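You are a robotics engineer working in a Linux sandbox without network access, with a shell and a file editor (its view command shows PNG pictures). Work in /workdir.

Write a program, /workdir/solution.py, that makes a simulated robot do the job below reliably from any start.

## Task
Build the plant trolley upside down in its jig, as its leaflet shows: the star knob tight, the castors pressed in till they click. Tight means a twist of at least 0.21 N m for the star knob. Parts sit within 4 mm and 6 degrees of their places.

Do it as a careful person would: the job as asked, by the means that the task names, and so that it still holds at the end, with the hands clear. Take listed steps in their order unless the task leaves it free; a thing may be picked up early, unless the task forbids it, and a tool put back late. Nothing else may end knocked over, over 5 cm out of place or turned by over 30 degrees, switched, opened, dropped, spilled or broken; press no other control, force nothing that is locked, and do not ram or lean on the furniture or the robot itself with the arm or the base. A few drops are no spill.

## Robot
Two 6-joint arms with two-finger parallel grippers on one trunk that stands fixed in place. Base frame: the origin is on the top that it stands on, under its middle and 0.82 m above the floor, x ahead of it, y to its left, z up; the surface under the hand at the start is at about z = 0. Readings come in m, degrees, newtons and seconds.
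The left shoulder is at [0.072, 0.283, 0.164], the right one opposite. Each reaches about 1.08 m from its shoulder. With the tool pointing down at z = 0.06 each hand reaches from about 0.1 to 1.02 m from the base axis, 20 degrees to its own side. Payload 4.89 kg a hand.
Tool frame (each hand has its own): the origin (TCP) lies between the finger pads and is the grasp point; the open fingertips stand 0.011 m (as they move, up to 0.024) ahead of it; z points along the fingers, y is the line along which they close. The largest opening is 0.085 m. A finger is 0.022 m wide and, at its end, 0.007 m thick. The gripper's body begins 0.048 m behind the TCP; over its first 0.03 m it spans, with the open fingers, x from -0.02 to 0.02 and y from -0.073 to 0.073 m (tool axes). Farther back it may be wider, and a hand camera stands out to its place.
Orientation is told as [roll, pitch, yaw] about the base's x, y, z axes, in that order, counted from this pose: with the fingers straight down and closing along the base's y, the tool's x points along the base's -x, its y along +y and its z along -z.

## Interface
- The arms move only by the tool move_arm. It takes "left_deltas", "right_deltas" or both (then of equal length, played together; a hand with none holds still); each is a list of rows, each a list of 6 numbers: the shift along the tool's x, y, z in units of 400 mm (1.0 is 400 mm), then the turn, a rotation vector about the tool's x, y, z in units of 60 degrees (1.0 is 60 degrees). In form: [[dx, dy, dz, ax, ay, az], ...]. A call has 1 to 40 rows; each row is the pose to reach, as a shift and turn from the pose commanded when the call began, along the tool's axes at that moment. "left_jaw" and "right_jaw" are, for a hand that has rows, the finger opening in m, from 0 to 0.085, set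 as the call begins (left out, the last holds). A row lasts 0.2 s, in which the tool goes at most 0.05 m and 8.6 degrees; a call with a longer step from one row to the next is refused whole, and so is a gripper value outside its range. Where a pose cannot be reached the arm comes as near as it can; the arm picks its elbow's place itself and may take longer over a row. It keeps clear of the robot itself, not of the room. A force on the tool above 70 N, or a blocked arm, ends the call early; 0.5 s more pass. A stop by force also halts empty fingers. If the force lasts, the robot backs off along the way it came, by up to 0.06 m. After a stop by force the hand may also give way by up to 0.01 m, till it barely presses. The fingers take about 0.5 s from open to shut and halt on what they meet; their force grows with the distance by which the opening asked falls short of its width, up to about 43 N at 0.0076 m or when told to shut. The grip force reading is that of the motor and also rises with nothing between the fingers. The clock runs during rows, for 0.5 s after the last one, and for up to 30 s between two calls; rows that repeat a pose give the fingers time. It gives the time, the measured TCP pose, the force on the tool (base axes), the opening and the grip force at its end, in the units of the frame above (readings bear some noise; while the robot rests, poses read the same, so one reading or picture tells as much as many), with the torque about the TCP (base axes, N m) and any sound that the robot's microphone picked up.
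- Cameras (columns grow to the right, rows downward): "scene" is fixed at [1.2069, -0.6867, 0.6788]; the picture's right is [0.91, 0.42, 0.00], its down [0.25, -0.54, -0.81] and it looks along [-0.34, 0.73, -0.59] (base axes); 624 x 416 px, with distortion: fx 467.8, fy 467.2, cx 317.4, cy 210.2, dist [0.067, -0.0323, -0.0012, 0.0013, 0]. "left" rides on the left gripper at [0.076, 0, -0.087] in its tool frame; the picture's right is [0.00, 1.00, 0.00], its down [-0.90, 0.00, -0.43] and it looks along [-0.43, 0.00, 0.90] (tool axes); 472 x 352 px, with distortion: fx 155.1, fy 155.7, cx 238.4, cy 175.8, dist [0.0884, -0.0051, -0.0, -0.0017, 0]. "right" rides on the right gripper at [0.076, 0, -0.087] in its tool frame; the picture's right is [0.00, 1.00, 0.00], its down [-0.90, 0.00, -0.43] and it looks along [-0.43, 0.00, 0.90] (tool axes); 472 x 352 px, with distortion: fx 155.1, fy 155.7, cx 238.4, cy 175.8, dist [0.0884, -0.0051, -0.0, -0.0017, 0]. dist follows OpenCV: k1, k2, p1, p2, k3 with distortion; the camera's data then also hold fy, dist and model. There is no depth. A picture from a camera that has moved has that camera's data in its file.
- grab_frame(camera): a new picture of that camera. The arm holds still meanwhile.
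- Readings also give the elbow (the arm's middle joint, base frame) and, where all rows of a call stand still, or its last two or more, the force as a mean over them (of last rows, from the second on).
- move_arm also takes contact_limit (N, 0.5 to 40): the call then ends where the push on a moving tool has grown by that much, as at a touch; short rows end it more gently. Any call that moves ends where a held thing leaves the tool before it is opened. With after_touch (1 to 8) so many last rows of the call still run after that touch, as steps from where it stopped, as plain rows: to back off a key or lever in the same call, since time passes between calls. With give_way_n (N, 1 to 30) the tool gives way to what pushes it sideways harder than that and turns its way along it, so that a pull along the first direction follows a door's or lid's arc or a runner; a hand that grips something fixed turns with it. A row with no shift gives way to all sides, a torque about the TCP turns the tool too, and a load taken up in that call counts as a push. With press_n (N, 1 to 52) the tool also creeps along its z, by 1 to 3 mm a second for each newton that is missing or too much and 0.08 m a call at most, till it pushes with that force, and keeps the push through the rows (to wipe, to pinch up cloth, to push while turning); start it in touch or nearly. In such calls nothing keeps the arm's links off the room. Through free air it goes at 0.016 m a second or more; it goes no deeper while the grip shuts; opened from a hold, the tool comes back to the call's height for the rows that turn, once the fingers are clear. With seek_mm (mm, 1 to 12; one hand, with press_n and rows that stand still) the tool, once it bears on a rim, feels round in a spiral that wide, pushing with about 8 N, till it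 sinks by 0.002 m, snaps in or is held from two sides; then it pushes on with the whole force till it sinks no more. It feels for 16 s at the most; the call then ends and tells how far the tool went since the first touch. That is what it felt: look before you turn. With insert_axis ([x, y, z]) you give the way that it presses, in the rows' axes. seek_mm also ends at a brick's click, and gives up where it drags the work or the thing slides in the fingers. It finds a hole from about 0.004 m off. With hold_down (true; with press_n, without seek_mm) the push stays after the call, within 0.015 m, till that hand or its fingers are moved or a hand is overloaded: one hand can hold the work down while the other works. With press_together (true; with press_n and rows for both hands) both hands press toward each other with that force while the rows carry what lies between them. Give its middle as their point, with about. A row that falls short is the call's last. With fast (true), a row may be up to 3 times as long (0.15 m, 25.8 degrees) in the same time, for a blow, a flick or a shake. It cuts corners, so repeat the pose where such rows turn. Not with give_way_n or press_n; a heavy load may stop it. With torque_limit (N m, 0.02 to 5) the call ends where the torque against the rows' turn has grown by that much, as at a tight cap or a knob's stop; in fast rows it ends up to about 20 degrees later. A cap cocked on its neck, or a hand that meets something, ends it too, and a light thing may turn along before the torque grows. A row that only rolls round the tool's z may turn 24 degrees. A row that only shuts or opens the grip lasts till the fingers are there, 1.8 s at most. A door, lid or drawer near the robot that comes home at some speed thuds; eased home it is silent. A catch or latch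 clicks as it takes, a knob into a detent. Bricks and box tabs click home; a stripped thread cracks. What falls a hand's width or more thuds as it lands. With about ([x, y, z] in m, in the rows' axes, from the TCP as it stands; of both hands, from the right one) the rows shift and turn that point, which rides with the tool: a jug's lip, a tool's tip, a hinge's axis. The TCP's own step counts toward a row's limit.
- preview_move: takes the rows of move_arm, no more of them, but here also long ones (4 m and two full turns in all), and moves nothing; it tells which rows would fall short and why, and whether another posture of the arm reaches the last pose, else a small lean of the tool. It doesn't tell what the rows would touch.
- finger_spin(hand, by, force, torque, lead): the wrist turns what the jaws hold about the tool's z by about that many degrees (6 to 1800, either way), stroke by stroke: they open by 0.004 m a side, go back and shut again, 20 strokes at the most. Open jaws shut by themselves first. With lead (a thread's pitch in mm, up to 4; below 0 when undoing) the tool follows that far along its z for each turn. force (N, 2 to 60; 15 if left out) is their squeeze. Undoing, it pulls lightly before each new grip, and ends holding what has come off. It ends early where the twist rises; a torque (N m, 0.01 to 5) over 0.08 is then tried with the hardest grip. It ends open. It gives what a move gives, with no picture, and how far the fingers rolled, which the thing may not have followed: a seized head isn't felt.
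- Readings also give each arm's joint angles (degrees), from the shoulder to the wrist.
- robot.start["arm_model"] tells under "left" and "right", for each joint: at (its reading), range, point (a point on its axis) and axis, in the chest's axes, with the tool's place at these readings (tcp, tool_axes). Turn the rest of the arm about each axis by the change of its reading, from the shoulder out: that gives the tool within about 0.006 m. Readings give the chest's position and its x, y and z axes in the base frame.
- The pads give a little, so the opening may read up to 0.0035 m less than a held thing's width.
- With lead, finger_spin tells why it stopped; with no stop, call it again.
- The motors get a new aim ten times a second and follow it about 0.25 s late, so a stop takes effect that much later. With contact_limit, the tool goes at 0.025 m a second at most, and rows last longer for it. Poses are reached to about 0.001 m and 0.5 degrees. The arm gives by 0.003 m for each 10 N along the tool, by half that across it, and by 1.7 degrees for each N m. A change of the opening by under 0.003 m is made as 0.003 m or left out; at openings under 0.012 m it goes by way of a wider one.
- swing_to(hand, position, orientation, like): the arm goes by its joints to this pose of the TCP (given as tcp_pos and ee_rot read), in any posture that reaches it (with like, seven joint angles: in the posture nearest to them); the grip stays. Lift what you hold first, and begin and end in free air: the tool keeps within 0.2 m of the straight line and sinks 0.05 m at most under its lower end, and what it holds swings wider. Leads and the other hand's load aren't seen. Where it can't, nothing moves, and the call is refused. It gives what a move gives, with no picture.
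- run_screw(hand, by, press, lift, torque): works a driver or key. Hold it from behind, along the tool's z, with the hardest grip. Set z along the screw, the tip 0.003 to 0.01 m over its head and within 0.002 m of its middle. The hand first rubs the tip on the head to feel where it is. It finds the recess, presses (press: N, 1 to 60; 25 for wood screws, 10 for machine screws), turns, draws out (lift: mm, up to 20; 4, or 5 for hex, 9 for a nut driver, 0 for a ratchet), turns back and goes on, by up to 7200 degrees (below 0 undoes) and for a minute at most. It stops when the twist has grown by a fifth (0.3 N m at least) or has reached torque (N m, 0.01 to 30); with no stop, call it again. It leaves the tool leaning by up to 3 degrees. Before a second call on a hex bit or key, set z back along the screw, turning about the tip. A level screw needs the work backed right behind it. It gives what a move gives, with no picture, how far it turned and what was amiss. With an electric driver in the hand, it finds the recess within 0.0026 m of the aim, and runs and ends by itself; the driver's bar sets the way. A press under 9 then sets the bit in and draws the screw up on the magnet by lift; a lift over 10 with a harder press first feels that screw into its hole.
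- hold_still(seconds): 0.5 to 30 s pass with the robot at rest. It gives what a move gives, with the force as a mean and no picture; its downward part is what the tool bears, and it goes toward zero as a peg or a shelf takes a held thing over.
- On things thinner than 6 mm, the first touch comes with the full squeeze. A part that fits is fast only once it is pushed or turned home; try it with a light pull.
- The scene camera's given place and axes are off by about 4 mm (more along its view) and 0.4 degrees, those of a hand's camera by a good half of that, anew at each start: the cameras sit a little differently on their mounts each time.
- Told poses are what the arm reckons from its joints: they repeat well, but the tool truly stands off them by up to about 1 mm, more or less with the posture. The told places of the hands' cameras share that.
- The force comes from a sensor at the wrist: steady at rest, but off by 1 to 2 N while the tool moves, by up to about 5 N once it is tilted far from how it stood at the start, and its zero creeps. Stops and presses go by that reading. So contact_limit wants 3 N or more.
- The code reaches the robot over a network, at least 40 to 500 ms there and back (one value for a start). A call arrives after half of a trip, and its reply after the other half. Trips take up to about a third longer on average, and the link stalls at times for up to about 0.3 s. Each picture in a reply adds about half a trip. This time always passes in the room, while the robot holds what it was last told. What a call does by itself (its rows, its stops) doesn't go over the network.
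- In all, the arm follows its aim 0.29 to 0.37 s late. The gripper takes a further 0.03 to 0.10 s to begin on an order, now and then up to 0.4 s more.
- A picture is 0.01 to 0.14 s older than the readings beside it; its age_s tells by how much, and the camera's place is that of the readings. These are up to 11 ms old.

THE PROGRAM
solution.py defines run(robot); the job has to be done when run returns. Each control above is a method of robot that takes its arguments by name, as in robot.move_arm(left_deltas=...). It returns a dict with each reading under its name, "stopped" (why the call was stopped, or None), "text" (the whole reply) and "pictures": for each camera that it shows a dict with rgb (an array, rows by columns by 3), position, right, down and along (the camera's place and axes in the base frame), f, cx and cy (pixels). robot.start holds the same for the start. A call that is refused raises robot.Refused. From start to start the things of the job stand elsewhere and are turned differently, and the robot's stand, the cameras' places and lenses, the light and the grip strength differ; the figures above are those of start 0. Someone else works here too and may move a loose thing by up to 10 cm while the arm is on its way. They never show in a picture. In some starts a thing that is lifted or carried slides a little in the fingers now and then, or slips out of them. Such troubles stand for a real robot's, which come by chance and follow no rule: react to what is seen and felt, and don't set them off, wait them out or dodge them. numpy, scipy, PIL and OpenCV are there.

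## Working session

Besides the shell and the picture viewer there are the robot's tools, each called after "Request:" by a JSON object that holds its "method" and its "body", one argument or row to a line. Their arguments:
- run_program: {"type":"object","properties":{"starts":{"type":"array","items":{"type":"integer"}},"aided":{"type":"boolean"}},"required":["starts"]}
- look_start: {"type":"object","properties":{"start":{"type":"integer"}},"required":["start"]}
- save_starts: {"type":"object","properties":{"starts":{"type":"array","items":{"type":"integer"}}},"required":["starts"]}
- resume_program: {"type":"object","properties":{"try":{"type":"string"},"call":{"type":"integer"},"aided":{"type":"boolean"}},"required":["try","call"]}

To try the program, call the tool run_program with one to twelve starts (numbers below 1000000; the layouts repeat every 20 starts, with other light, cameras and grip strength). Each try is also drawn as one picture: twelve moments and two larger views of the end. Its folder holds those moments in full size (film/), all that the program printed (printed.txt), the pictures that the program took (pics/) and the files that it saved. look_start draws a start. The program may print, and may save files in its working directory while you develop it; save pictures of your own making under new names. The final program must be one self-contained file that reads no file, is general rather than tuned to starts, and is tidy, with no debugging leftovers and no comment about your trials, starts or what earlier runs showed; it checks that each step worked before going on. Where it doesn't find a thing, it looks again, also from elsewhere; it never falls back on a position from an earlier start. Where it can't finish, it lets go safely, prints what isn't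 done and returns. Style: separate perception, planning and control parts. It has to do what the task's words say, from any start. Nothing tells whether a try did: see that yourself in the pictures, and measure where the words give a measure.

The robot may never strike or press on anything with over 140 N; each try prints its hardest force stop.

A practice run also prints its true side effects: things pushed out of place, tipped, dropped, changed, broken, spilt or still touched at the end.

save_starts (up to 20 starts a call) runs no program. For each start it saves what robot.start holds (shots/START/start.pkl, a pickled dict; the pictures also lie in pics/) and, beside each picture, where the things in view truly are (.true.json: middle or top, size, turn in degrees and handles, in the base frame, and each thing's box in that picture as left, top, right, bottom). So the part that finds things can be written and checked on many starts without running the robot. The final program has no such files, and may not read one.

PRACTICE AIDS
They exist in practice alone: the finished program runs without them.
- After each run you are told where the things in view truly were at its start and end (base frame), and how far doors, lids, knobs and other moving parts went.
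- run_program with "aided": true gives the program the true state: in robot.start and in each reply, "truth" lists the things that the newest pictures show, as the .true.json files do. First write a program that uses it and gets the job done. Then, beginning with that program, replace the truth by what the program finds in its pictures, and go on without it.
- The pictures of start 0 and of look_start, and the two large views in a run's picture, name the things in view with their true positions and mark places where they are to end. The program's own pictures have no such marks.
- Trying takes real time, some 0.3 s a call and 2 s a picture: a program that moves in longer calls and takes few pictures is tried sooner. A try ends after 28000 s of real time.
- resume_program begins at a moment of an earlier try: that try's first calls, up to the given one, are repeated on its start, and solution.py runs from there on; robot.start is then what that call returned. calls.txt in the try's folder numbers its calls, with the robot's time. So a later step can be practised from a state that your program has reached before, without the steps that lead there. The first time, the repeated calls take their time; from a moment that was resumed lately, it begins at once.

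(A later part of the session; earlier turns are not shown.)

```bash
cd /workdir && cat src/3_control.py src/4_job.py
```

```text
# ======================================================================================
# Control
# ======================================================================================

class Setback(Exception):
    """A step went wrong in a way that another attempt may mend."""


class Stuck(Exception):
    """The job can't go on."""


class Hand:
    """One arm: keeps track of its commanded pose and offers guarded moves."""

    ROW_UNITS = np.r_[[0.4] * 3, [np.radians(60)] * 3]

    def __init__(self, robot, side):
        self.robot, self.side = robot, side
        self.load, self.clicks = None, 0
        self.read(robot.start)
        self.aim = self.pose.copy()

    def read(self, reply):
        roll, pitch, yaw = reply[f'{self.side}_ee_rot']
        self.pose = frame(*reply[f'{self.side}_tcp_pos'], yaw, pitch, roll) @ FINGERS_DOWN
        self.force = np.array(reply[f'{self.side}_ft_force'])
        self.opening = reply[f'{self.side}_width']
        self.stopped = reply.get('stopped') or ''
        heard = ' '.join(line for line in reply.get('text', '').splitlines() if line.startswith('heard'))
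        self.clicks += 'snap' in heard or 'click' in heard

    @property
    def height(self):
        return place(self.pose)[2]

    def command(self, poses, jaw=None, **options):
        """Plays rows through these poses. Tells whether they ran to their end."""
        rows = [(twist_between(self.aim, pose) / self.ROW_UNITS).tolist() for pose in poses]
        if jaw is not None:
            options[f'{self.side}_jaw'] = float(np.clip(jaw, 0, FULL_OPENING))
        self.read(self.robot.move_arm(**{f'{self.side}_deltas': rows}, **options))
        if 'line' in self.stopped:
            way = unit(place(poses[-1]) - place(self.aim))
            self.aim = shifted(self.aim, way * ((place(self.pose) - place(self.aim)) @ way))
        elif self.stopped or 'press_n' in options:
            self.aim = self.pose.copy()
        else:
            self.aim = poses[-1].copy()
        if self.load and self.opening < self.load.width / 2:
            raise Setback(f'the {self.unload().kind.name} slipped out')
        return not self.stopped

    def unload(self):
        """Takes note that the load is no longer held, and that nothing is known yet of where it ends up."""
        part = self.load.part
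        part.pose, part.lost, self.load = self.pose @ self.load.hold, True, None
        return part

    def travel(self, poses, jaw=None):
        """Follows a path through free air."""
        for first in range(0, len(poses), 20):
            if not self.command(poses[first:first + 20], jaw if first == 0 else None):
                raise Setback(f'the {self.side} hand was stopped on its way')
        miss = twist_between(self.aim, self.pose)
        if length(miss[:3]) > 0.006 or length(miss[3:]) > 0.05:
            self.aim = self.pose.copy()
            raise Setback(f'the {self.side} hand fell short')
        self.aim = twisted(self.aim, 0.3 * miss)

    def line(self, goal, step):
        twist = twist_between(self.aim, goal)
        count = int(np.ceil(max(length(twist[:3]) / step, np.degrees(length(twist[3:])) / 5, 1e-6)))
        return np.array([twisted(self.aim, twist * (index + 1) / count) for index in range(count)])

    def glide(self, goal, step=0.02, jaw=None):
        """A short straight move through free air."""
        self.travel(self.line(goal, step), jaw)

    def creep(self, shift, limit=5.0):
        """A slow straight move that ends at a touch. Tells whether it touched."""
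        return not self.command(self.line(shifted(self.aim, shift), 0.004), contact_limit=limit)

    def seek(self, reach):
        """Feels round on a rim for the way down."""
        self.command([self.aim] * 2, press_n=8, seek_mm=reach, insert_axis=(-self.aim[2, :3]).tolist())

    def lower(self, height, slack, reach):
        """Goes down to a height, feeling for the way in where it stops short. Tells whether it came within some slack."""
        for wider in (0, 0, 3):
            for move in (lambda: self.creep((height - 0.003 - self.height) * UP), lambda: self.seek(reach + wider)):
                move()
                if self.clicks or self.height < height + slack:
                    return True
        return False

    def wipe(self, shift):
        """Slides the fingertips along, bearing down lightly."""
        self.command(self.line(shifted(self.aim, shift), 0.004), press_n=4, insert_axis=(-self.aim[2, :3]).tolist())

    def set_fingers(self, opening):
        self.command([self.aim] * 2, opening)

    def grasp(self, width):
        """Shuts the fingers softly, then hard. Tells whether they hold something of that width."""
        shut = self.command([self.aim] * 2, width - 0.002) and self.command([self.aim] * 2, 0.0)
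        return shut and abs(self.opening - width) < 0.004

    def relax(self):
        """Takes the push off whatever the hand bears on."""
        if length(place(self.pose) - place(self.aim)) > 0.0012:
            self.command(self.line(shifted(self.aim, place(self.pose) - place(self.aim)), 0.006))

    def press(self, most):
        """Pushes straight down in small steps till something clicks. Tells whether it did."""
        rest, start = self.force.copy(), self.height
        for _ in range(20):
            push = self.force - rest
            if self.clicks or push[2] > most or start - self.height > 0.008:
                break
            self.command([shifted(self.aim, np.r_[np.clip(push[:2] / 5000, -0.0015, 0.0015), -0.003])])
        return self.clicks > 0

    def screw(self, torque, lead):
        """Turns what is between the fingers till it is tight. Tells whether it became so."""
        for _ in range(6):
            self.read(self.robot.finger_spin(hand=self.side, by=1800, force=20, torque=torque, lead=lead))
            self.aim = self.pose.copy()
            if self.stopped:
                break
        return 'torque' in self.stopped

    def picture(self):
        return self.robot.grab_frame(camera=self.side)['pictures'][self.side]


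class Station:
    """Both hands at the bench: takes each about while the other is out of its way, and lets them look."""

    def __init__(self, hands, planner):
        self.hands, self.planner, self.world = hands, planner, planner.world
        self.mounts = {side: np.zeros(6) for side in SIDES}
        self.parked = set()

    def go(self, hand, goal, opening=None):
        for other in self.hands.values():
            if other is not hand:
                self.park(other)
        self.parked.discard(hand)
        hand.travel(self.planner.route(hand.side, hand.aim, goal, max(hand.opening, opening or 0.0), hand.load), opening)

    def park(self, hand):
        if hand not in self.parked:
            hand.travel(self.planner.route(hand.side, hand.aim, self.planner.park(hand.side), hand.opening, hand.load))
            self.parked.add(hand)

    def look(self, hand):
        view = View(hand.picture(), self.mounts[hand.side], [(hand.pose, gripper_pieces(hand.opening))], hand.side)
        view.balance(self.world.board)
        return view

    def views_of(self, point, yaws, offset, sides=SIDES):
        """Pictures of a point from several sides, by the hand that gets there best."""
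        options = {side: self.planner.viewpoints(side, point, yaws, offset) for side in sides}
        hand, views = self.hands[min(sides, key=lambda side: options[side][1])], []
        for pose in options[hand.side][0]:
            try:
                self.go(hand, pose, FULL_OPENING)
            except Setback as setback:
                print(f'Looking from where the hand is: {setback}.')
            views.append(self.look(hand))
        return views


# ======================================================================================
# The job
# ======================================================================================

ROUNDS = 14                     # moves and mishaps that one part may take
KNOB_TORQUE, KNOB_LEAD = 0.32, 1.0
MOST_PRESS = 46.0
FROM_ABOVE = (-0.04, 0.0, -0.18)        # the tool's offsets from a point that its camera is to show
FROM_NEAR = (-0.04, 0.0, -0.1)
FROM_ASIDE = (0.02, 0.0, -0.075)
THREE_SIDES = (110, 0, -110)


def find_bench(robot, hands):
    """The kit's board and its leaflet, from the scene camera."""
    picture = robot.start['pictures']['scene']
    for _ in range(3):
        view = View(picture)
        board = find_board(view)
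        if board:
            view.balance(board)
            leaflet = find_leaflet(view, board)
            if leaflet:
                return World(board, leaflet)
        for hand in hands.values():
            hand.glide(shifted(hand.aim, (0, 0.05 * np.sign(place(hand.aim)[1]), 0.06)))
        picture = robot.grab_frame(camera='scene')['pictures']['scene']
    raise Stuck('the kit and its leaflet were not found')


class Scout:
    """Finds the kit's parts at the start, and again whenever one is not where it was."""

    def __init__(self, station):
        self.station, self.planner, self.world = station, station.planner, station.world

    def scan(self, stations, across):
        """Pictures along the board, looking one way on the way out and the other on the way back."""
        points = list(carried(self.world.board.pose, [(across, along, 0.0) for along in stations]))
        return [view for yaw, way in ((90, 1), (-90, -1)) for point in points[::way]
                for view in self.station.views_of(point, [yaw], FROM_ABOVE)]

    def rescans(self):
        return (self.scan((-0.36, -0.2, 0.0, 0.2, 0.36), across) for across in (0.04, -0.07))

    def calibrate(self, side, views, marks):
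        """Finds how a hand's camera sits, by looking at holes from three sides till the sightings agree."""
        points = sorted((place(pose) for _, pose in marks), key=lambda point: self.planner.viewpoints(side, point, THREE_SIDES, FROM_NEAR)[1])
        for point in points[:3]:
            views += self.station.views_of(point, THREE_SIDES, FROM_NEAR, [side])
            self.station.mounts[side], sightings, scatter = calibrate(views, marks)
            if sightings >= 8 and scatter < 0.35:
                break

    def take_stock(self, views):
        """Adds the parts that the pictures show to the list. Tells whether the kit is complete."""
        world = self.world
        for kind in LOOSE_KINDS:
            for pose, match in find_parts(views, kind, world):
                along = abs(pose[:3, 0] @ world.board.pose[:3, 1]) > 0.95
                in_jig = kind is CROSS_BEAM and along and length((place(pose) - place(world.board.pose))[:2]) < 0.03
                part = Part(STUDDED_BEAM if in_jig else kind, pose, fitted=in_jig)
                room = all(other.box.distance(part.middle) > 0.005 for other in world.parts)
                if room and match > SURE_MATCH - 0.05 and len(world.all(part.kind)) < kind.count:
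                    world.parts.append(part)
        return all(len(world.all(kind)) == kind.count for kind in LOOSE_KINDS + (STUDDED_BEAM,))

    def survey(self):
        world = self.world
        views = self.scan((-0.3, -0.1, 0.1, 0.3), -0.02)
        marks = find_marks(views, world)
        if not marks:
            raise Stuck('no part of the kit was found')
        for side in SIDES[::-1]:
            self.calibrate(side, [view for view in views if view.side == side], marks)
        leaflet_on_board = inverse(world.board.pose) @ world.leaflet.pose
        world.board.pose = fit_sheet(views, BOARD, world.board.pose)
        world.leaflet.pose = fit(views, LEAFLET, world.board.pose @ leaflet_on_board, (0.002, 0.003, 0, 0, 0, 0.5))[0]
        if not any(self.take_stock(views) for views in itertools.chain([views], self.rescans())) and not world.all(STUDDED_BEAM):
            raise Stuck('the studded beam was not found in its jig')
        world.add_fixtures()
        world.parts += [Part(kind, shifted(world.board.pose, 0.1 * UP), lost=True)
                        for kind in LOOSE_KINDS for _ in range(kind.count - len(world.all(kind)))]

    def study(self, part, spot):
        """Looks closely at a spot from three sides. Tells whether the part is there, and notes how it lies."""
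        views = self.station.views_of(spot, THREE_SIDES, FROM_ASIDE)
        if len(views) < 2:
            views += self.station.views_of(spot, (60, 170, -60), FROM_NEAR)
        for point in stray_spots(views, part.kind, self.world, spot, 0.025)[:1]:
            pose, match = find_tumbled(views, part.kind, point, self.world)
            if match > LEAST_MATCH:
                part.pose, part.lost, part.astray = pose, False, True
        return not part.lost

    def search(self, part):
        """Looks for a part: where it last was, then round that place, then all over the board."""
        last, tried = part.middle, []
        if last[2] < self.world.floor + 0.06 and self.study(part, last):
            return
        around = (self.station.views_of(np.r_[last[:2], self.world.floor], (90, -90), FROM_ABOVE) for _ in range(1))
        for views in itertools.chain(around, self.rescans()):
            spots = stray_spots(views, part.kind, self.world, last, 0.25)
            for spot in [spot for spot in spots if all(length((spot - other)[:2]) > 0.015 for other in tried)][:4]:
                tried.append(spot)
                if self.study(part, spot):
                    return
        raise Stuck(f'the {part.kind.name} was not found')


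class Fitter:
    """Brings parts into their seats one move at a time, planning anew after each."""

    def __init__(self, station, scout):
        self.station, self.scout, self.planner, self.world = station, scout, station.planner, station.world

    def take(self, transfer):
        """Looks at a part and grips it."""
        hand, part, width = self.station.hands[transfer.side], transfer.part, transfer.grip.width
        self.station.go(hand, look_pose(transfer.pick), width + FINGER_PLAY)
        if not sight(self.station.look(hand), part, self.world):
            part.lost = True
            part.failed.append(transfer.pick)
            raise Setback(f'the {part.kind.name} is not where it was')
        clear = way_out(transfer.pick, part, width)
        hand.glide(shifted(transfer.pick, clear))
        hand.creep(place(transfer.pick) - place(hand.aim))
        if (place(hand.pose) - place(transfer.pick)) @ unit(clear) > 0.0025 or not hand.grasp(width):
            part.lost = True
            part.failed.append(transfer.pick)
            self.back_off(hand, part, width)
            raise Setback(f'the fingers missed the {part.kind.name}')
        part.failed.clear()
        hand.load, hand.clicks = Load(part, inverse(hand.pose) @ part.pose @ frame(yaw=transfer.turn), width), 0
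        return hand

    def lift(self, hand):
        part = hand.load.part
        part.pose, part.astray = hand.pose @ hand.load.hold, True
        hand.glide(shifted(hand.aim, max(part.kind.travel + 0.015, self.world.floor + 0.045 - part.cloud[:, 2].min()) * UP))

    def back_off(self, hand, part, width):
        """Opens the fingers and takes them clear of a part."""
        hand.relax()
        hand.set_fingers(width + FINGER_PLAY)
        hand.glide(shifted(hand.aim, way_out(hand.pose, part, width)))

    def let_go(self, hand):
        width, part = hand.load.width, hand.unload()
        self.back_off(hand, part, width)
        return part

    def put_down(self, hand):
        """Lowers the load onto whatever is under it and lets go."""
        hand.creep(-carried(hand.pose @ hand.load.hold, hand.load.part.kind.cloud)[:, 2].min() * UP)
        return self.let_go(hand)

    def drag(self, part):
        """Draws a part that the fingers can't get round into the open."""
        way = self.planner.drag(part)
        if way is None:
            raise Stuck(f'the {part.kind.name} is out of reach')
        hand, pose, shift = self.station.hands[way[0]], *way[1:]
        self.station.go(hand, shifted(pose, 0.03 * UP), 0.0)
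        part.lost = True
        part.failed.clear()
        if hand.creep(-0.045 * UP, 4.0):
            hand.wipe(shift)
        hand.glide(shifted(hand.aim, 0.04 * UP))

    def carry(self, hand, seat):
        """Carries the load near a seat and sees how it lies in the fingers. Gives the picture taken there."""
        load = hand.load
        self.station.go(hand, look_pose(seat.pose @ inverse(load.hold)))
        view = self.station.look(hand)
        load.hold, slid = find_held(view, hand.pose, load)
        load.part.pose = hand.pose @ load.hold
        if slid:
            load.doubts += 2 * (seat.kind is KNOB and seat.final)
            raise Setback(f'the {seat.kind.name} slid in the fingers')
        return view

    def set_down(self, hand, seat):
        """Leaves the load on the board. Unless it stands upright there, it may roll and has to be found again."""
        self.carry(hand, seat)
        hand.glide(shifted(seat.pose @ inverse(hand.load.hold), 0.012 * UP))
        part = self.put_down(hand)
        if tilt(seat.pose) < 1:
            part.pose, part.lost = frame(*place(part.pose)[:2], place(seat.pose)[2], heading(part.pose)), False

    def insert(self, hand, seat):
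        """Lowers the load into a seat: a guard a little outside and then home, a knob just onto its bolt."""
        load, kind = hand.load, seat.kind
        target = sight_seat(self.carry(hand, seat), seat, self.world)
        goal, outward = target @ inverse(load.hold), target[:3, 0]
        for height in (0.012, 0.004):
            hand.glide(shifted(goal, 0.002 * outward * (kind is GUARD) + (kind.travel + height) * UP))
        if kind is KNOB:
            hand.creep(-0.012 * UP)
            hand.seek(3)
        elif not hand.lower(place(goal)[2] + (0 if seat.final else 0.006), kind.slack, 2 if kind is GUARD else 3):
            load.doubts += 1
            raise Setback(f'the {kind.name} did not go in')
        if kind is GUARD:
            hand.creep(outward * ((place(goal) - place(hand.pose)) @ outward) + 0.001 * UP, 6.0)
        return target

    def stamp(self, hand, castor):
        """Presses a castor home with the fingertips on its tyres. Tells whether it clicked."""
        axle = carried(castor.pose, [AXLE])[0]
        on_tyres = shifted(hand.aim, axle - place(hand.aim)) @ frame(z=-TYRE_RADIUS - fingertip_reach(TYRE_GAP))
        hand.glide(shifted(on_tyres, 0.01 * UP), jaw=TYRE_GAP)
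        clicked = hand.creep(-0.018 * UP) and hand.press(MOST_PRESS + 8)
        hand.glide(shifted(on_tyres, 0.015 * UP))
        return clicked

    def finish(self, hand, seat, pose):
        """Makes the load fast in its seat if it needs that, lets go and checks that it is there."""
        part, kind, look = hand.load.part, seat.kind, look_pose(pose @ inverse(hand.load.hold))
        if kind is KNOB:
            hand.unload()
            part.fast = hand.screw(KNOB_TORQUE, KNOB_LEAD)
            self.back_off(hand, part, kind.width)
        else:
            part.fast = kind is CASTOR and hand.press(MOST_PRESS)
            self.let_go(hand)
        part.pose = pose
        if kind is CASTOR and not part.fast:
            part.fast = self.stamp(hand, part)
        self.station.go(hand, look)
        if not (sight(self.station.look(hand), part, self.world) and seat.holds(part)) or kind is KNOB and not part.fast:
            raise Setback(f'the {kind.name} does not seem to sit right')
        part.lost, part.fitted = False, True

    def fetch(self, seat):
        """Makes the next move with a part for a seat, with one that has gone astray first."""
        for part in self.world.parts:
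            if part.lost:
                self.scout.search(part)
        parts = self.world.loose(seat.kind)
        parts = [part for part in parts if part.astray][:1] or parts
        part = parts[0]
        if seat.holds(part) and (part.fast or seat.kind not in FASTENED_KINDS):
            part.fitted = True
        elif len(part.failed) > 2 or not (transfer := self.planner.transfer(parts, seat)):
            self.drag(part)
        elif seat.holds(part) and transfer.target.final:
            self.finish(self.take(transfer), seat, part.pose)
        else:
            hand = self.take(transfer)
            self.lift(hand)
            self.deliver(hand, transfer.target)

    def deliver(self, hand, seat):
        if seat is None:
            self.put_down(hand)
        elif seat.base is self.world.board:
            self.set_down(hand, seat)
        elif seat.final:
            self.finish(hand, seat, self.insert(hand, seat))
        else:
            pose = self.insert(hand, seat)
            part = self.let_go(hand)
            part.pose, part.lost = shifted(pose, 0.002 * UP), False

    def rise(self):
        for hand in self.station.hands.values():
            if hand.height < self.world.floor + 0.11:
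                with contextlib.suppress(Setback):
                    hand.glide(shifted(hand.aim, 0.035 * UP))

    def install(self, seat):
        """Fills a seat. Gives the part that is in it."""
        parts = self.world.loose(seat.kind)
        for _ in range(ROUNDS):
            try:
                hand = next((hand for hand in self.station.hands.values() if hand.load), None)
                if hand:
                    self.deliver(hand, self.planner.target(hand.side, hand.load, seat))
                else:
                    self.fetch(seat)
            except Setback as setback:
                print(f'Trying again: {setback}.')
                self.rise()
            for part in parts:
                if part.fitted:
                    return part
        raise Stuck(f'the {seat.kind.name} could not be fitted')

    def withdraw(self):
        """Puts down what is still held and takes both hands clear."""
        for hand in sorted(self.station.hands.values(), key=lambda hand: hand in self.station.parked):
            with contextlib.suppress(Setback):
                if hand.load:
                    self.put_down(hand)
                self.station.park(hand)


def build(fitter, world):
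    """The leaflet's steps, in their order."""
    studded = world.all(STUDDED_BEAM)[0]
    if studded.pose[:3, 0] @ world.board.pose[:3, 1] < 0:
        studded.pose = studded.pose @ frame(yaw=180)
    cross = fitter.install(Seat(CROSS_BEAM, studded, frame(yaw=90)))
    if cross.pose[:3, 0] @ studded.pose[:3, 1] < 0:
        cross.pose = cross.pose @ frame(yaw=180)
    fitter.install(Seat(WASHER, studded, frame(z=0.003)))
    fitter.install(Seat(KNOB, studded, frame(z=0.024)))
    ends = [(cross, 180), (studded, 0), (cross, 0), (studded, 180)]
    guards = [fitter.install(Seat(GUARD, beam, frame(yaw=yaw) @ frame(x=HOLE_PITCH, z=0.003))) for beam, yaw in ends]
    sockets = [fitter.install(Seat(SOCKET, guard, frame(z=0.006))) for guard in guards]
    for socket, (beam, _) in zip(sockets, ends):
        fitter.install(Seat(CASTOR, socket, frame(yaw=heading(beam.pose) - heading(socket.pose))))


def report(parts):
    done = [part.kind for part in parts if part.fitted and (part.fast or part.kind not in FASTENED_KINDS)]
    left = [f'{kind.count - done.count(kind)} x {kind.name}' for kind in LOOSE_KINDS if done.count(kind) < kind.count]
    print('Not done: ' + ', '.join(left) + '.' if left else 'The trolley is built.')


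def run(robot):
    hands = {side: Hand(robot, side) for side in SIDES}
    fitter = None
    try:
        world = find_bench(robot, hands)
        station = Station(hands, Planner(robot.start, world))
        fitter = Fitter(station, Scout(station))
        fitter.scout.survey()
        build(fitter, world)
    except (Stuck, Setback, robot.Refused) as trouble:
        print(f'Giving up: {trouble}.')
    if fitter:
        fitter.withdraw()
    report(fitter.world.parts if fitter else [])
```

```bash
cd /workdir && cat dev/tail.py dev/tail_drop.py dev/lib.py dev/reg.py dev/held.py dev/q6.py dev/ed.py
```

```text
# ---------------- DEV ONLY ----------------
import pickle, time, traceback, sys
np.set_printoptions(precision=1, suppress=True, linewidth=200)
LOG = []
NAMES = {'studded beam': 'studded beam', 'cross beam': 'cross beam', 'washer': 'wide washer', 'star knob': 'star knob', 'end guard': 'end guard', 'socket': 'castor socket', 'castor': 'twin castor'}
def true_pose(kind, t):
    c = np.array(t['centre'], float); mid = (kind.low + kind.high) / 2
    if kind is STUDDED_BEAM: mid = np.array([0, 0, -0.006])
    return frame(*c, yaw=t['yaw'], pitch=t['tilt'] if kind is CASTOR and t['tilt'] < 4 else 0) @ frame(*-mid)
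class Rec:
    def __init__(s, r): s.r = r; s.start = r.start; s.n = 0; s.truth = []; s.t = 0; s.last = None; s.calls = open('trace.txt', 'w'); s.log = open('log.txt', 'w'); s.Refused = r.Refused
    def __getattr__(s, name):
        def call(**kw):
            o = getattr(s.r, name)(**kw); s.n += 1
            if name == 'grab_frame':
                s.truth = o.get('truth', []); print(s.n, name, kw, file=s.calls); return o
            s.t = o['time']; s.last = o
            side = kw.get('hand') or ('left' if 'left_deltas' in kw else 'right')
            extra = [l[:170] for l in o['text'].split('\n') if l and not l.startswith(('left_', 'right_', 'chest', 'time', 'left joints', 'right joints', 'truth')) and 'as much as was asked' not in l]
            k = {a: (len(b) if 'deltas' in a else round(b, 4) if isinstance(b, float) else b) for a, b in kw.items() if a != 'insert_axis'}
            print(s.n, '%.1f' % s.t, name, k, o[side + '_tcp_pos'], o[side + '_ee_rot'], 'F', o[side + '_ft_force'], 'T', o[side + '_torque'], 'w', o[side + '_width'], 'j7', o[side + '_joint angles'][6], extra or '', file=s.calls, flush=True)
            odd = [e for e in extra if not any(w in e for w in ('force on the tool changed', 'sank and bears', 'strokes', 'camera', 'picture', 'stops so far'))]
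            if odd: say('   !', name, odd, loud=any(not any(w in e for w in ('since the first touch', 'fingers rolled', 'heard: snap', 'rose to the torque')) for e in odd))
            return o
        return call
JOB = None
def say(*a, loud=False):
    for f in [JOB.robot.log] + [sys.stdout] * bool(loud): print('[%d %.0f]' % (JOB.robot.n, JOB.robot.t), *a, flush=True, file=f)
def mm(v): return np.round(np.asarray(v) * 1000, 1)
def nearest_truth(kind, pose):
    ts = [t for t in JOB.robot.truth if t['name'] == NAMES.get(kind.name)]
    return min(ts, key=lambda t: length(np.array(t['centre']) - place(Part(kind, pose).box.pose)), default=None)
def truth_gap(kind, pose):
    t = nearest_truth(kind, pose)
    if t is None: return None
    d = np.array(t['centre']) - place(Part(kind, pose).box.pose) - (0, 0, 0.006 * (kind is STUDDED_BEAM))
    return d, 0 if kind.turns is ROUND or kind is KNOB else (t['yaw'] - heading(pose) + 180 / len(kind.turns)) % (360 / len(kind.turns)) - 180 / len(kind.turns), t['tilt'] - tilt(pose)
def vs_truth(kind, pose):
    g = truth_gap(kind, pose)
    return 'no truth' if g is None else 'true-est %s dyaw %.0f dtilt %.0f' % (mm(g[0]), g[1], g[2])
def off(kind, pose):
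    g = truth_gap(kind, pose); return g is not None and (length(g[0]) > 0.0045 or abs(g[1]) > 4 or abs(g[2]) > 4)
def wrap(cls, name):
    def deco(f):
        old = getattr(cls, name); setattr(cls, name, lambda self, *a, **k: f(old, self, *a, **k))
    return deco
def dump_part(p): return (p.kind.name, p.pose.copy(), p.fitted)
@wrap(Hand, 'picture')
def _(old, self):
    pic = old(self); w = JOB.world; fr = sys._getframe(3)
    loc = fr.f_locals; part = loc.get('part'); seat = loc.get('seat')
    d = dict(pic); d['rgb'] = cv2.imencode('.png', np.asarray(pic['rgb']))[1]
    LOG.append(dict(n=JOB.robot.n, side=self.side, pic=d, tool=self.pose.copy(), opening=self.opening, tag=fr.f_code.co_name, mount=JOB.mounts[self.side].copy(),
                    load=(w.parts.index(self.load.part), self.load.hold.copy()) if self.load else None, truth=JOB.robot.truth, parts=[dump_part(p) for p in w.parts],
                    part=w.parts.index(part) if part in w.parts else None, seat=(w.parts.index(seat.base), seat.offset) if seat else None, board=w.board.pose.copy(), leaflet=w.leaflet.pose.copy()))
    return pic
@wrap(Job, 'take_stock')
def _(old, self, views):
    r = old(self, views)
    say('stock', r, [(p.kind.name, np.round(place(p.pose)[:2], 3).tolist(), round(heading(p.pose))) for p in self.world.parts], loud=not r); return r
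@wrap(Job, 'survey')
def _(old, self):
    r = old(self); say('board', mm(place(self.world.board.pose)), 'leaflet', mm(place(self.world.leaflet.pose)), round(heading(self.world.leaflet.pose), 1)); return r
_cal = calibrate
def calibrate(views, marks):
    r = _cal(views, marks); say('mount', mm(r[0][:3]), np.round(np.degrees(r[0][3:]), 2).tolist(), r[1:]); return r
_fit = fit; LAST = [0]
def fit(*a, **k):
    r = _fit(*a, **k); LAST[0] = r[1]; return r
@wrap(Job, 'sight')
def _(old, self, view, part, *a, **k):
    before = part.pose.copy(); ok = old(self, view, part, *a, **k)
    say('sight', part.kind.name, ok, '%.2f' % LAST[0], 'moved', mm(place(part.pose) - place(before)), '%.1f' % wrapped(heading(part.pose) - heading(before)), vs_truth(part.kind, part.pose), loud=not ok or off(part.kind, part.pose))
    return ok
@wrap(Job, 'inspect')
def _(old, self, hand, view):
    before = hand.load.hold.copy(); r = old(self, hand, view); part = hand.load.part
    say('held', part.kind.name, '%.2f' % r, 'shift', mm(place(hand.load.hold) - place(before)), 'turn', np.degrees(twist_between(before, hand.load.hold)[3:]), vs_truth(part.kind, part.pose), loud=r < 0.5 or off(part.kind, part.pose)); return r
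@wrap(Job, 'hover')
def _(old, self, hand, goal):
    old(self, hand, goal); say('hover miss', mm(place(hand.pose) - place(goal)), np.degrees(twist_between(goal, hand.pose)[3:]), 'lean %.0f' % (180 - tilt(goal)))
@wrap(Job, 'lower')
def _(old, self, hand, goal, *a):
    try: return old(self, hand, goal, *a)
    finally: say('lowered', mm(place(hand.pose) - place(goal)))
@wrap(Job, 'pick')
def _(old, self, tr):
    say('== pick', tr.part.kind.name, tr.side, mm(place(tr.part.pose))); h = old(self, tr); say('gripped w', h.opening); return h
@wrap(Job, 'search')
def _(old, self, part):
    try: return old(self, part)
    finally: say('searched', part.kind.name, not part.lost, mm(place(part.pose)), 'yaw %.0f tilt %.0f' % (heading(part.pose), tilt(part.pose)), vs_truth(part.kind, part.pose), [(t['centre'], t['yaw'], t['tilt']) for t in self.robot.truth if t['name'] == NAMES[part.kind.name]], loud=True)
@wrap(Job, 'recover')
def _(old, self, setback):
    say('recover:', setback, loud=True); return old(self, setback)
@wrap(Hand, 'press')
def _(old, self, *a):
    z = self.height; r = old(self, *a); say('press', r, 'F', self.force, 'sank', mm(z - self.height), loud=not r); return r
def run(robot):
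    global JOB
    rec = Rec(robot); JOB = Job(rec); t0 = time.time()
    try: JOB.build()
    except Exception as e:
        if isinstance(e, (Stuck, Setback)): say('FAILED', repr(e), loud=True)
        else: traceback.print_exc(file=sys.stdout)
        for cam in ('left', 'right', 'scene'):
            rec.grab_frame(camera=cam)
    finally:
        pickle.dump(LOG, open('log.pkl', 'wb')); say('real %.0f s' % (time.time() - t0), loud=True)

def _build(self):
    rng = np.random.default_rng(DROP_SEED)
    self.survey(); W = self.world
    studded = W.all(STUDDED_BEAM)[0]
    cross = self.install(Seat(CROSS_BEAM, studded, frame(yaw=90)))
    c = place(studded.pose)
    ends = [c + (0, 0.115, 0), c + (-0.115, 0, 0), c + (0, -0.115, 0), c + (0.115, 0, 0)]
    jobs = [(k, e) for k in (CASTOR, SOCKET) for e in ends] + [(KNOB, c), (WASHER, c), (GUARD, ends[1]), (GUARD, ends[2])]
    done = []
    for kind, end in jobs:
        try:
            parts = [p for p in W.loose(kind) if p not in done]
            tr = self.planner.best_transfer(parts, frame(*end[:2], 0.045))
            if tr is None: say('no transfer', kind.name, loud=True); continue
            done.append(tr.part)
            hand = self.pick(tr); part = tr.part
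            look = frame(*end[:2], 0.045, yaw=tr.seat_turn) @ inverse(hand.load.hold) @ LOOK_OFFSET
            path = self.planner.route(hand.side, hand.aim, look, hand.opening, hand.load)
            k = int(rng.integers(max(1, len(path) // 3), max(2, len(path) - 1)))
            hand.travel(path[:k]); hold = hand.load.hold; hand.load = None
            rest = path[k:k + 4]
            at = hand.pose @ hold
            hand.command(rest, kind.width + 0.008)
            part.pose = frame(*place(at)[:2], W.floor + kind.stands)
            pt = place(at) * (1, 1, 0) + UP * W.floor
            self.overview(pt, 90); self.overview(pt, -90)
            known = [place(p.box.pose) for p in W.parts if p is not part]
            ts = [t for t in self.robot.truth if t['name'] == NAMES[kind.name] and min(length(np.array(t['centre']) - q) for q in known) > 0.012]
            say('DROP', kind.name, 'from', mm(place(at)), 'lean %.0f' % (180 - tilt(hand.pose)), ts, loud=True)
            if not ts: continue
            t = min(ts, key=lambda t: length(np.array(t['centre']) - pt))
            part.pose = frame(*t['centre'], yaw=t['yaw']) @ frame(*-(kind.low + kind.high) / 2)
            for yaw in (100, 0, -100):
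                opts = {s: self.planner.viewpoint(s, np.array(t['centre']), 0.09, [yaw]) for s in SIDES}
                side = min(SIDES, key=lambda s: opts[s][1] + (s != hand.side) * 3)
                if np.isfinite(opts[side][1]):
                    self.go(self.hands[side], opts[side][0], FULL_OPENING); self.closeup(self.hands[side], part)
        except Setback as e:
            say('setback', e, loud=True)
            for h in self.hands.values(): h.load = None
    self.scan((-0.36, -0.2, 0.0, 0.2, 0.36), -0.02)
def _closeup(self, hand, part): return self.look(hand)
_closeup.__code__ = _closeup.__code__.replace(co_name='closeup')
Job.closeup = _closeup
Job.build = _build
DROP_SEED = 1
import glob, json, os, pickle, sys, cv2, numpy as np
src=''.join(open(f).read() for f in sorted(glob.glob('/workdir/src/[0-9]_*.py')))
open('/tmp/sol_dev.py','w').write(src); sys.path.insert(0,'/tmp')
from sol_dev import *
import sol_dev as S
np.set_printoptions(precision=4,suppress=True,linewidth=170)
def load(f):
    d=json.load(open(f[:-4]+'.json')); d['rgb']=cv2.imread(f)[...,::-1]; return d
CAMT=np.eye(4); CAMT[:3,:3]=np.array([[0,1,0],[-0.902,0,-0.4316],[-0.4316,0,0.902]]).T; CAMT[:3,3]=CAMERA_IN_TOOL
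BRD=Part(BOARD,frame(0.855,0.09,0.012))
def hview(f,w=0.085,mount=np.zeros(6)):
    v=View(load(f),mount); v.tool=v.told@inverse(CAMT); v.screens=[(v.tool,gripper_pieces(w))]; v.balance(BRD); return v
def overlay(v,items,sc=5,half=45,centre=None,label=''):
    if centre is None:
        k,p=items[0]; centre=v.project(carried(p,[(k.low+k.high)/2]))[0]
    x0,y0=np.round(centre-half).astype(int)
    M=np.array([[sc,0,(0.5-x0)*sc-0.5],[0,sc,(0.5-y0)*sc-0.5]],float)
    im=cv2.warpAffine(np.clip(v.rgb,0,255).astype(np.uint8)[...,::-1].copy(),M,(2*half*sc,2*half*sc),flags=cv2.INTER_CUBIC)
    for k,p in items:
        o=outline_of(v,k,p)
        if not len(o.points): continue
        px=v.project(carried(p,o.points)); g,t=nearest_edges(v,px,o,1.5)
        for q,gg,tt in zip(px,g,t):
            cv2.circle(im,tuple(int(a) for a in np.round(M@[q[0],q[1],1])),1,(0,255,255) if tt>0.5 and abs(gg)<0.9 else (0,0,255),-1)
    cv2.putText(im,label,(3,14),0,0.45,(255,0,255),1)
    return im
def sheet(ims,cols,out='/tmp/m.png'):
    ims=list(ims); h=max(i.shape[0] for i in ims); w=max(i.shape[1] for i in ims)
    ims=[cv2.copyMakeBorder(i,0,h-i.shape[0],0,w-i.shape[1],0) for i in ims]
    while len(ims)%cols: ims.append(np.zeros_like(ims[0]))
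    cv2.imwrite(out,np.vstack([np.hstack(ims[i:i+cols]) for i in range(0,len(ims),cols)]))
KINDS={k.name:k for k in LOOSE_KINDS+(STUDDED_BEAM,)}
NAMES = {'studded beam':'studded beam','cross beam': 'cross beam', 'washer': 'wide washer', 'star knob': 'star knob', 'end guard': 'end guard', 'socket': 'castor socket', 'castor': 'twin castor'}
def runlog(r,st='*'):
    L=pickle.load(open(glob.glob('/workdir/runs/%03d_start%s'%(r,st))[0]+'/log.pkl','rb'))
    for e in L: e['run']=r
    last={e['side']:e['mount'] for e in L}
    for e in L: e['final']=last[e['side']]
    return L
def lview(e,final=True):
    d=dict(e['pic']); d['rgb']=cv2.imdecode(d['rgb'],1)
    v=View(d,e['final'] if final else e['mount'],[(e['tool'],gripper_pieces(e['opening']))]); v.balance(Part(BOARD,e['board'])); return v
def lparts(e): return [Part(KINDS[n],p.copy(),f) for n,p,f in e['parts']]
def mm(v): return np.round(np.asarray(v)*1000,1)
from lib import *
import collections
RUNS=eval(open('/workdir/dev/runs.txt').read())
def truth_of(e,k,q):
    ts=[t for t in e['truth'] if t['name']==NAMES[k.name]]; c=carried(q,[k.middle])[0]
    t=min(ts,key=lambda t:length(np.array(t['centre'])-c),default=None)
    return None if t is None or length(np.array(t['centre'])[:2]-c[:2])>0.012 else np.array(t['centre'])-c
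acc=collections.defaultdict(list); low=[]
for r,st in RUNS:
    rows=[]
    for e in runlog(r,st):
        if e['tag'] not in('pick','put'): continue
        P=lparts(e); v=lview(e)
        if e['load']:
            p=P[e['load'][0]]; p.pose=e['tool']@e['load'][1]; base=P[e['seat'][0]]
            pivot=frame(*place(e['tool']@frame(z=0.015)))@shifted(e['tool'],-place(e['tool']))
            q,m=fit([v],p.kind,p.pose,(0.001,0.001,0.0003,0.2,0.5,0.3),pivot); rows.append(('held '+p.kind.name,e,m,truth_of(e,p.kind,q)))
            tag='seat '; p=base
        else: p=P[e['part']]; tag=e['tag']+' '
        w=v.among([o for o in P if o is not p and p.box.distance(place(o.pose))<0.15])
        q,m=fit([w],p.kind,sweep(w,p.kind,p.pose,0.005,range(0,72,8) if p.kind is KNOB else (0,)),LEVEL_SPREAD); rows.append((tag+p.kind.name,e,m,truth_of(e,p.kind,q)))
    off={s:np.median([d for _,e,m,d in rows if d is not None and e['side']==s] or [np.zeros(3)],axis=0) for s in SIDES}
    for n,e,m,d in rows:
        if d is None: continue
        err=length((d-off[e['side']])[:2])*1000; acc[n].append((m,err))
        if m<0.55 or err>2.2: low.append('%s/%s:%d %s %.2f %.1f'%(r,st,e['n'],n,m,err))
for n,a in sorted(acc.items()):
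    a=np.array(a); print('%-20s n %2d match min %.2f mean %.2f  err mean %.2f max %.1f'%(n,len(a),a[:,0].min(),a[:,0].mean(),a[:,1].mean(),a[:,1].max()))
print('; '.join(low))
from lib import *
import time
RUNS=eval(open('/workdir/dev/runs.txt').read()); ims=[]
for r,st in RUNS:
    for e in runlog(r,st):
        if not e['load'] or (sys.argv[1:] and lparts(e)[e['load'][0]].kind.name not in sys.argv[1:]): continue
        P=lparts(e); v=lview(e); p=P[e['load'][0]]; hold=e['load'][1].copy()
        hold[1,3]-=carried(hold,[p.kind.middle])[0,1]
        t0=time.time(); h,m,slid=find_held(v,e['tool'],Load(p,hold))
        b=max(DEBUG[1:],key=lambda i:i[1]); q=e['tool']@h
        ts=[t for t in e['truth'] if t['name']==NAMES[p.kind.name]]; c=carried(q,[p.kind.middle])[0]; t=min(ts,key=lambda t:length(np.array(t['centre'])-c))
        f=lambda h:'%s %3.0f'%(mm(carried(h,[p.kind.middle])[0]-carried(hold,[p.kind.middle])[0]),np.degrees(Rotation.from_matrix(h[:3,:3]@hold[:3,:3].T).as_rotvec()[1]))
        print('%d/%d:%d %-10s %s nom %.2f %s | alt %.2f %s | true-est %s tilt %d/%.0f'%(r,st,e['n'],p.kind.name,'SLID' if slid else '    ',DEBUG[0][1],f(DEBUG[0][0]),b[1],f(b[0]),mm(np.array(t['centre'])-c),t['tilt'],tilt(q)))
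        if slid or m<0.55: ims.append(overlay(v,[(p.kind.whole,q)],3,50,label='%d:%d %.2f'%(st,e['n'],m)))
sheet(ims,5)
from lib import *
import time
from p4 import world
T=world(0.59,0.1)
for st in map(int,sys.argv[2:]):
    L=[e for e in runlog(int(sys.argv[1]),st) if e['n']<45][:14]
    e=L[0]; W=World(Part(BOARD,e['board']),Part(LEAFLET,e['leaflet'])); views=[lview(x,False) for x in L]
    t0=time.time(); marks=find_marks(views[:8],W); print(st,'marks',len(marks),[(k.name[0],round(min(length(place(p)-place(q.pose@frame(x=x))) for q in T.parts for x in((-0.115,0.115) if 'beam' in q.kind.name else (0,)))*1000)) for k,p in marks],'%.0fs'%(time.time()-t0))
    for side in SIDES:
        m=calibrate([v for v,x in zip(views,L) if x['side']==side],marks); print('  ',side,mm(m[0][:3]),np.degrees(m[0][3:]).round(2),m[1:])
    views=views[:8]
    old=W.board.pose; W.board.pose=fit_sheet(views,BOARD,old); W.leaflet.pose=W.board.pose@inverse(old)@W.leaflet.pose
    l2=fit([v for v in views],LEAFLET,W.leaflet.pose,(0.004,0.004,0,0,0,1),reaches=(4.,3.,2.))
    print('   board',mm(place(old)),mm(place(W.board.pose)),'leaf',mm(place(W.leaflet.pose)),mm(place(l2[0])),round(heading(l2[0]),1),round(l2[1],2))
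    for k in LOOSE_KINDS:
        t0=time.time(); f=find_parts(views,k,W); s=''
        for p,m in f:
            t=min([q for q in T.parts if q.kind is k or (k is CROSS_BEAM and q.kind is STUDDED_BEAM)],key=lambda q:length(place(q.pose)-place(p)))
            d=length(place(t.pose)-place(p)); dy=0 if k.turns is ROUND or k is KNOB else abs((heading(p)-heading(t.pose)+180/len(k.turns))%(360/len(k.turns))-180/len(k.turns))
            s+=' %.2f%s'%(m,'#%d'%T.parts.index(t) if d<0.008 and dy<10 else '!!(%.0f,%.0f)'%(d*1000,dy))
        print('   %-10s %.0fs'%(k.name,time.time()-t0),s)
import os; os.chdir('/workdir')
H,P,G,C,J=['src/'+f for f in ('0_head.py','1_perception.py','2_planning.py','3_control.py','4_job.py')]
def sub(f,a,b,n=1):
    s=open(f).read(); assert s.count(a)>=1,(f,a); open(f,'w').write(s.replace(a,b) if n==0 else s.replace(a,b,n))
def between(f,a,b,new):
    s=open(f).read(); i=s.index(a); j=s.index(b,i) if b else len(s); open(f,'w').write(s[:i]+new+s[j:])
```

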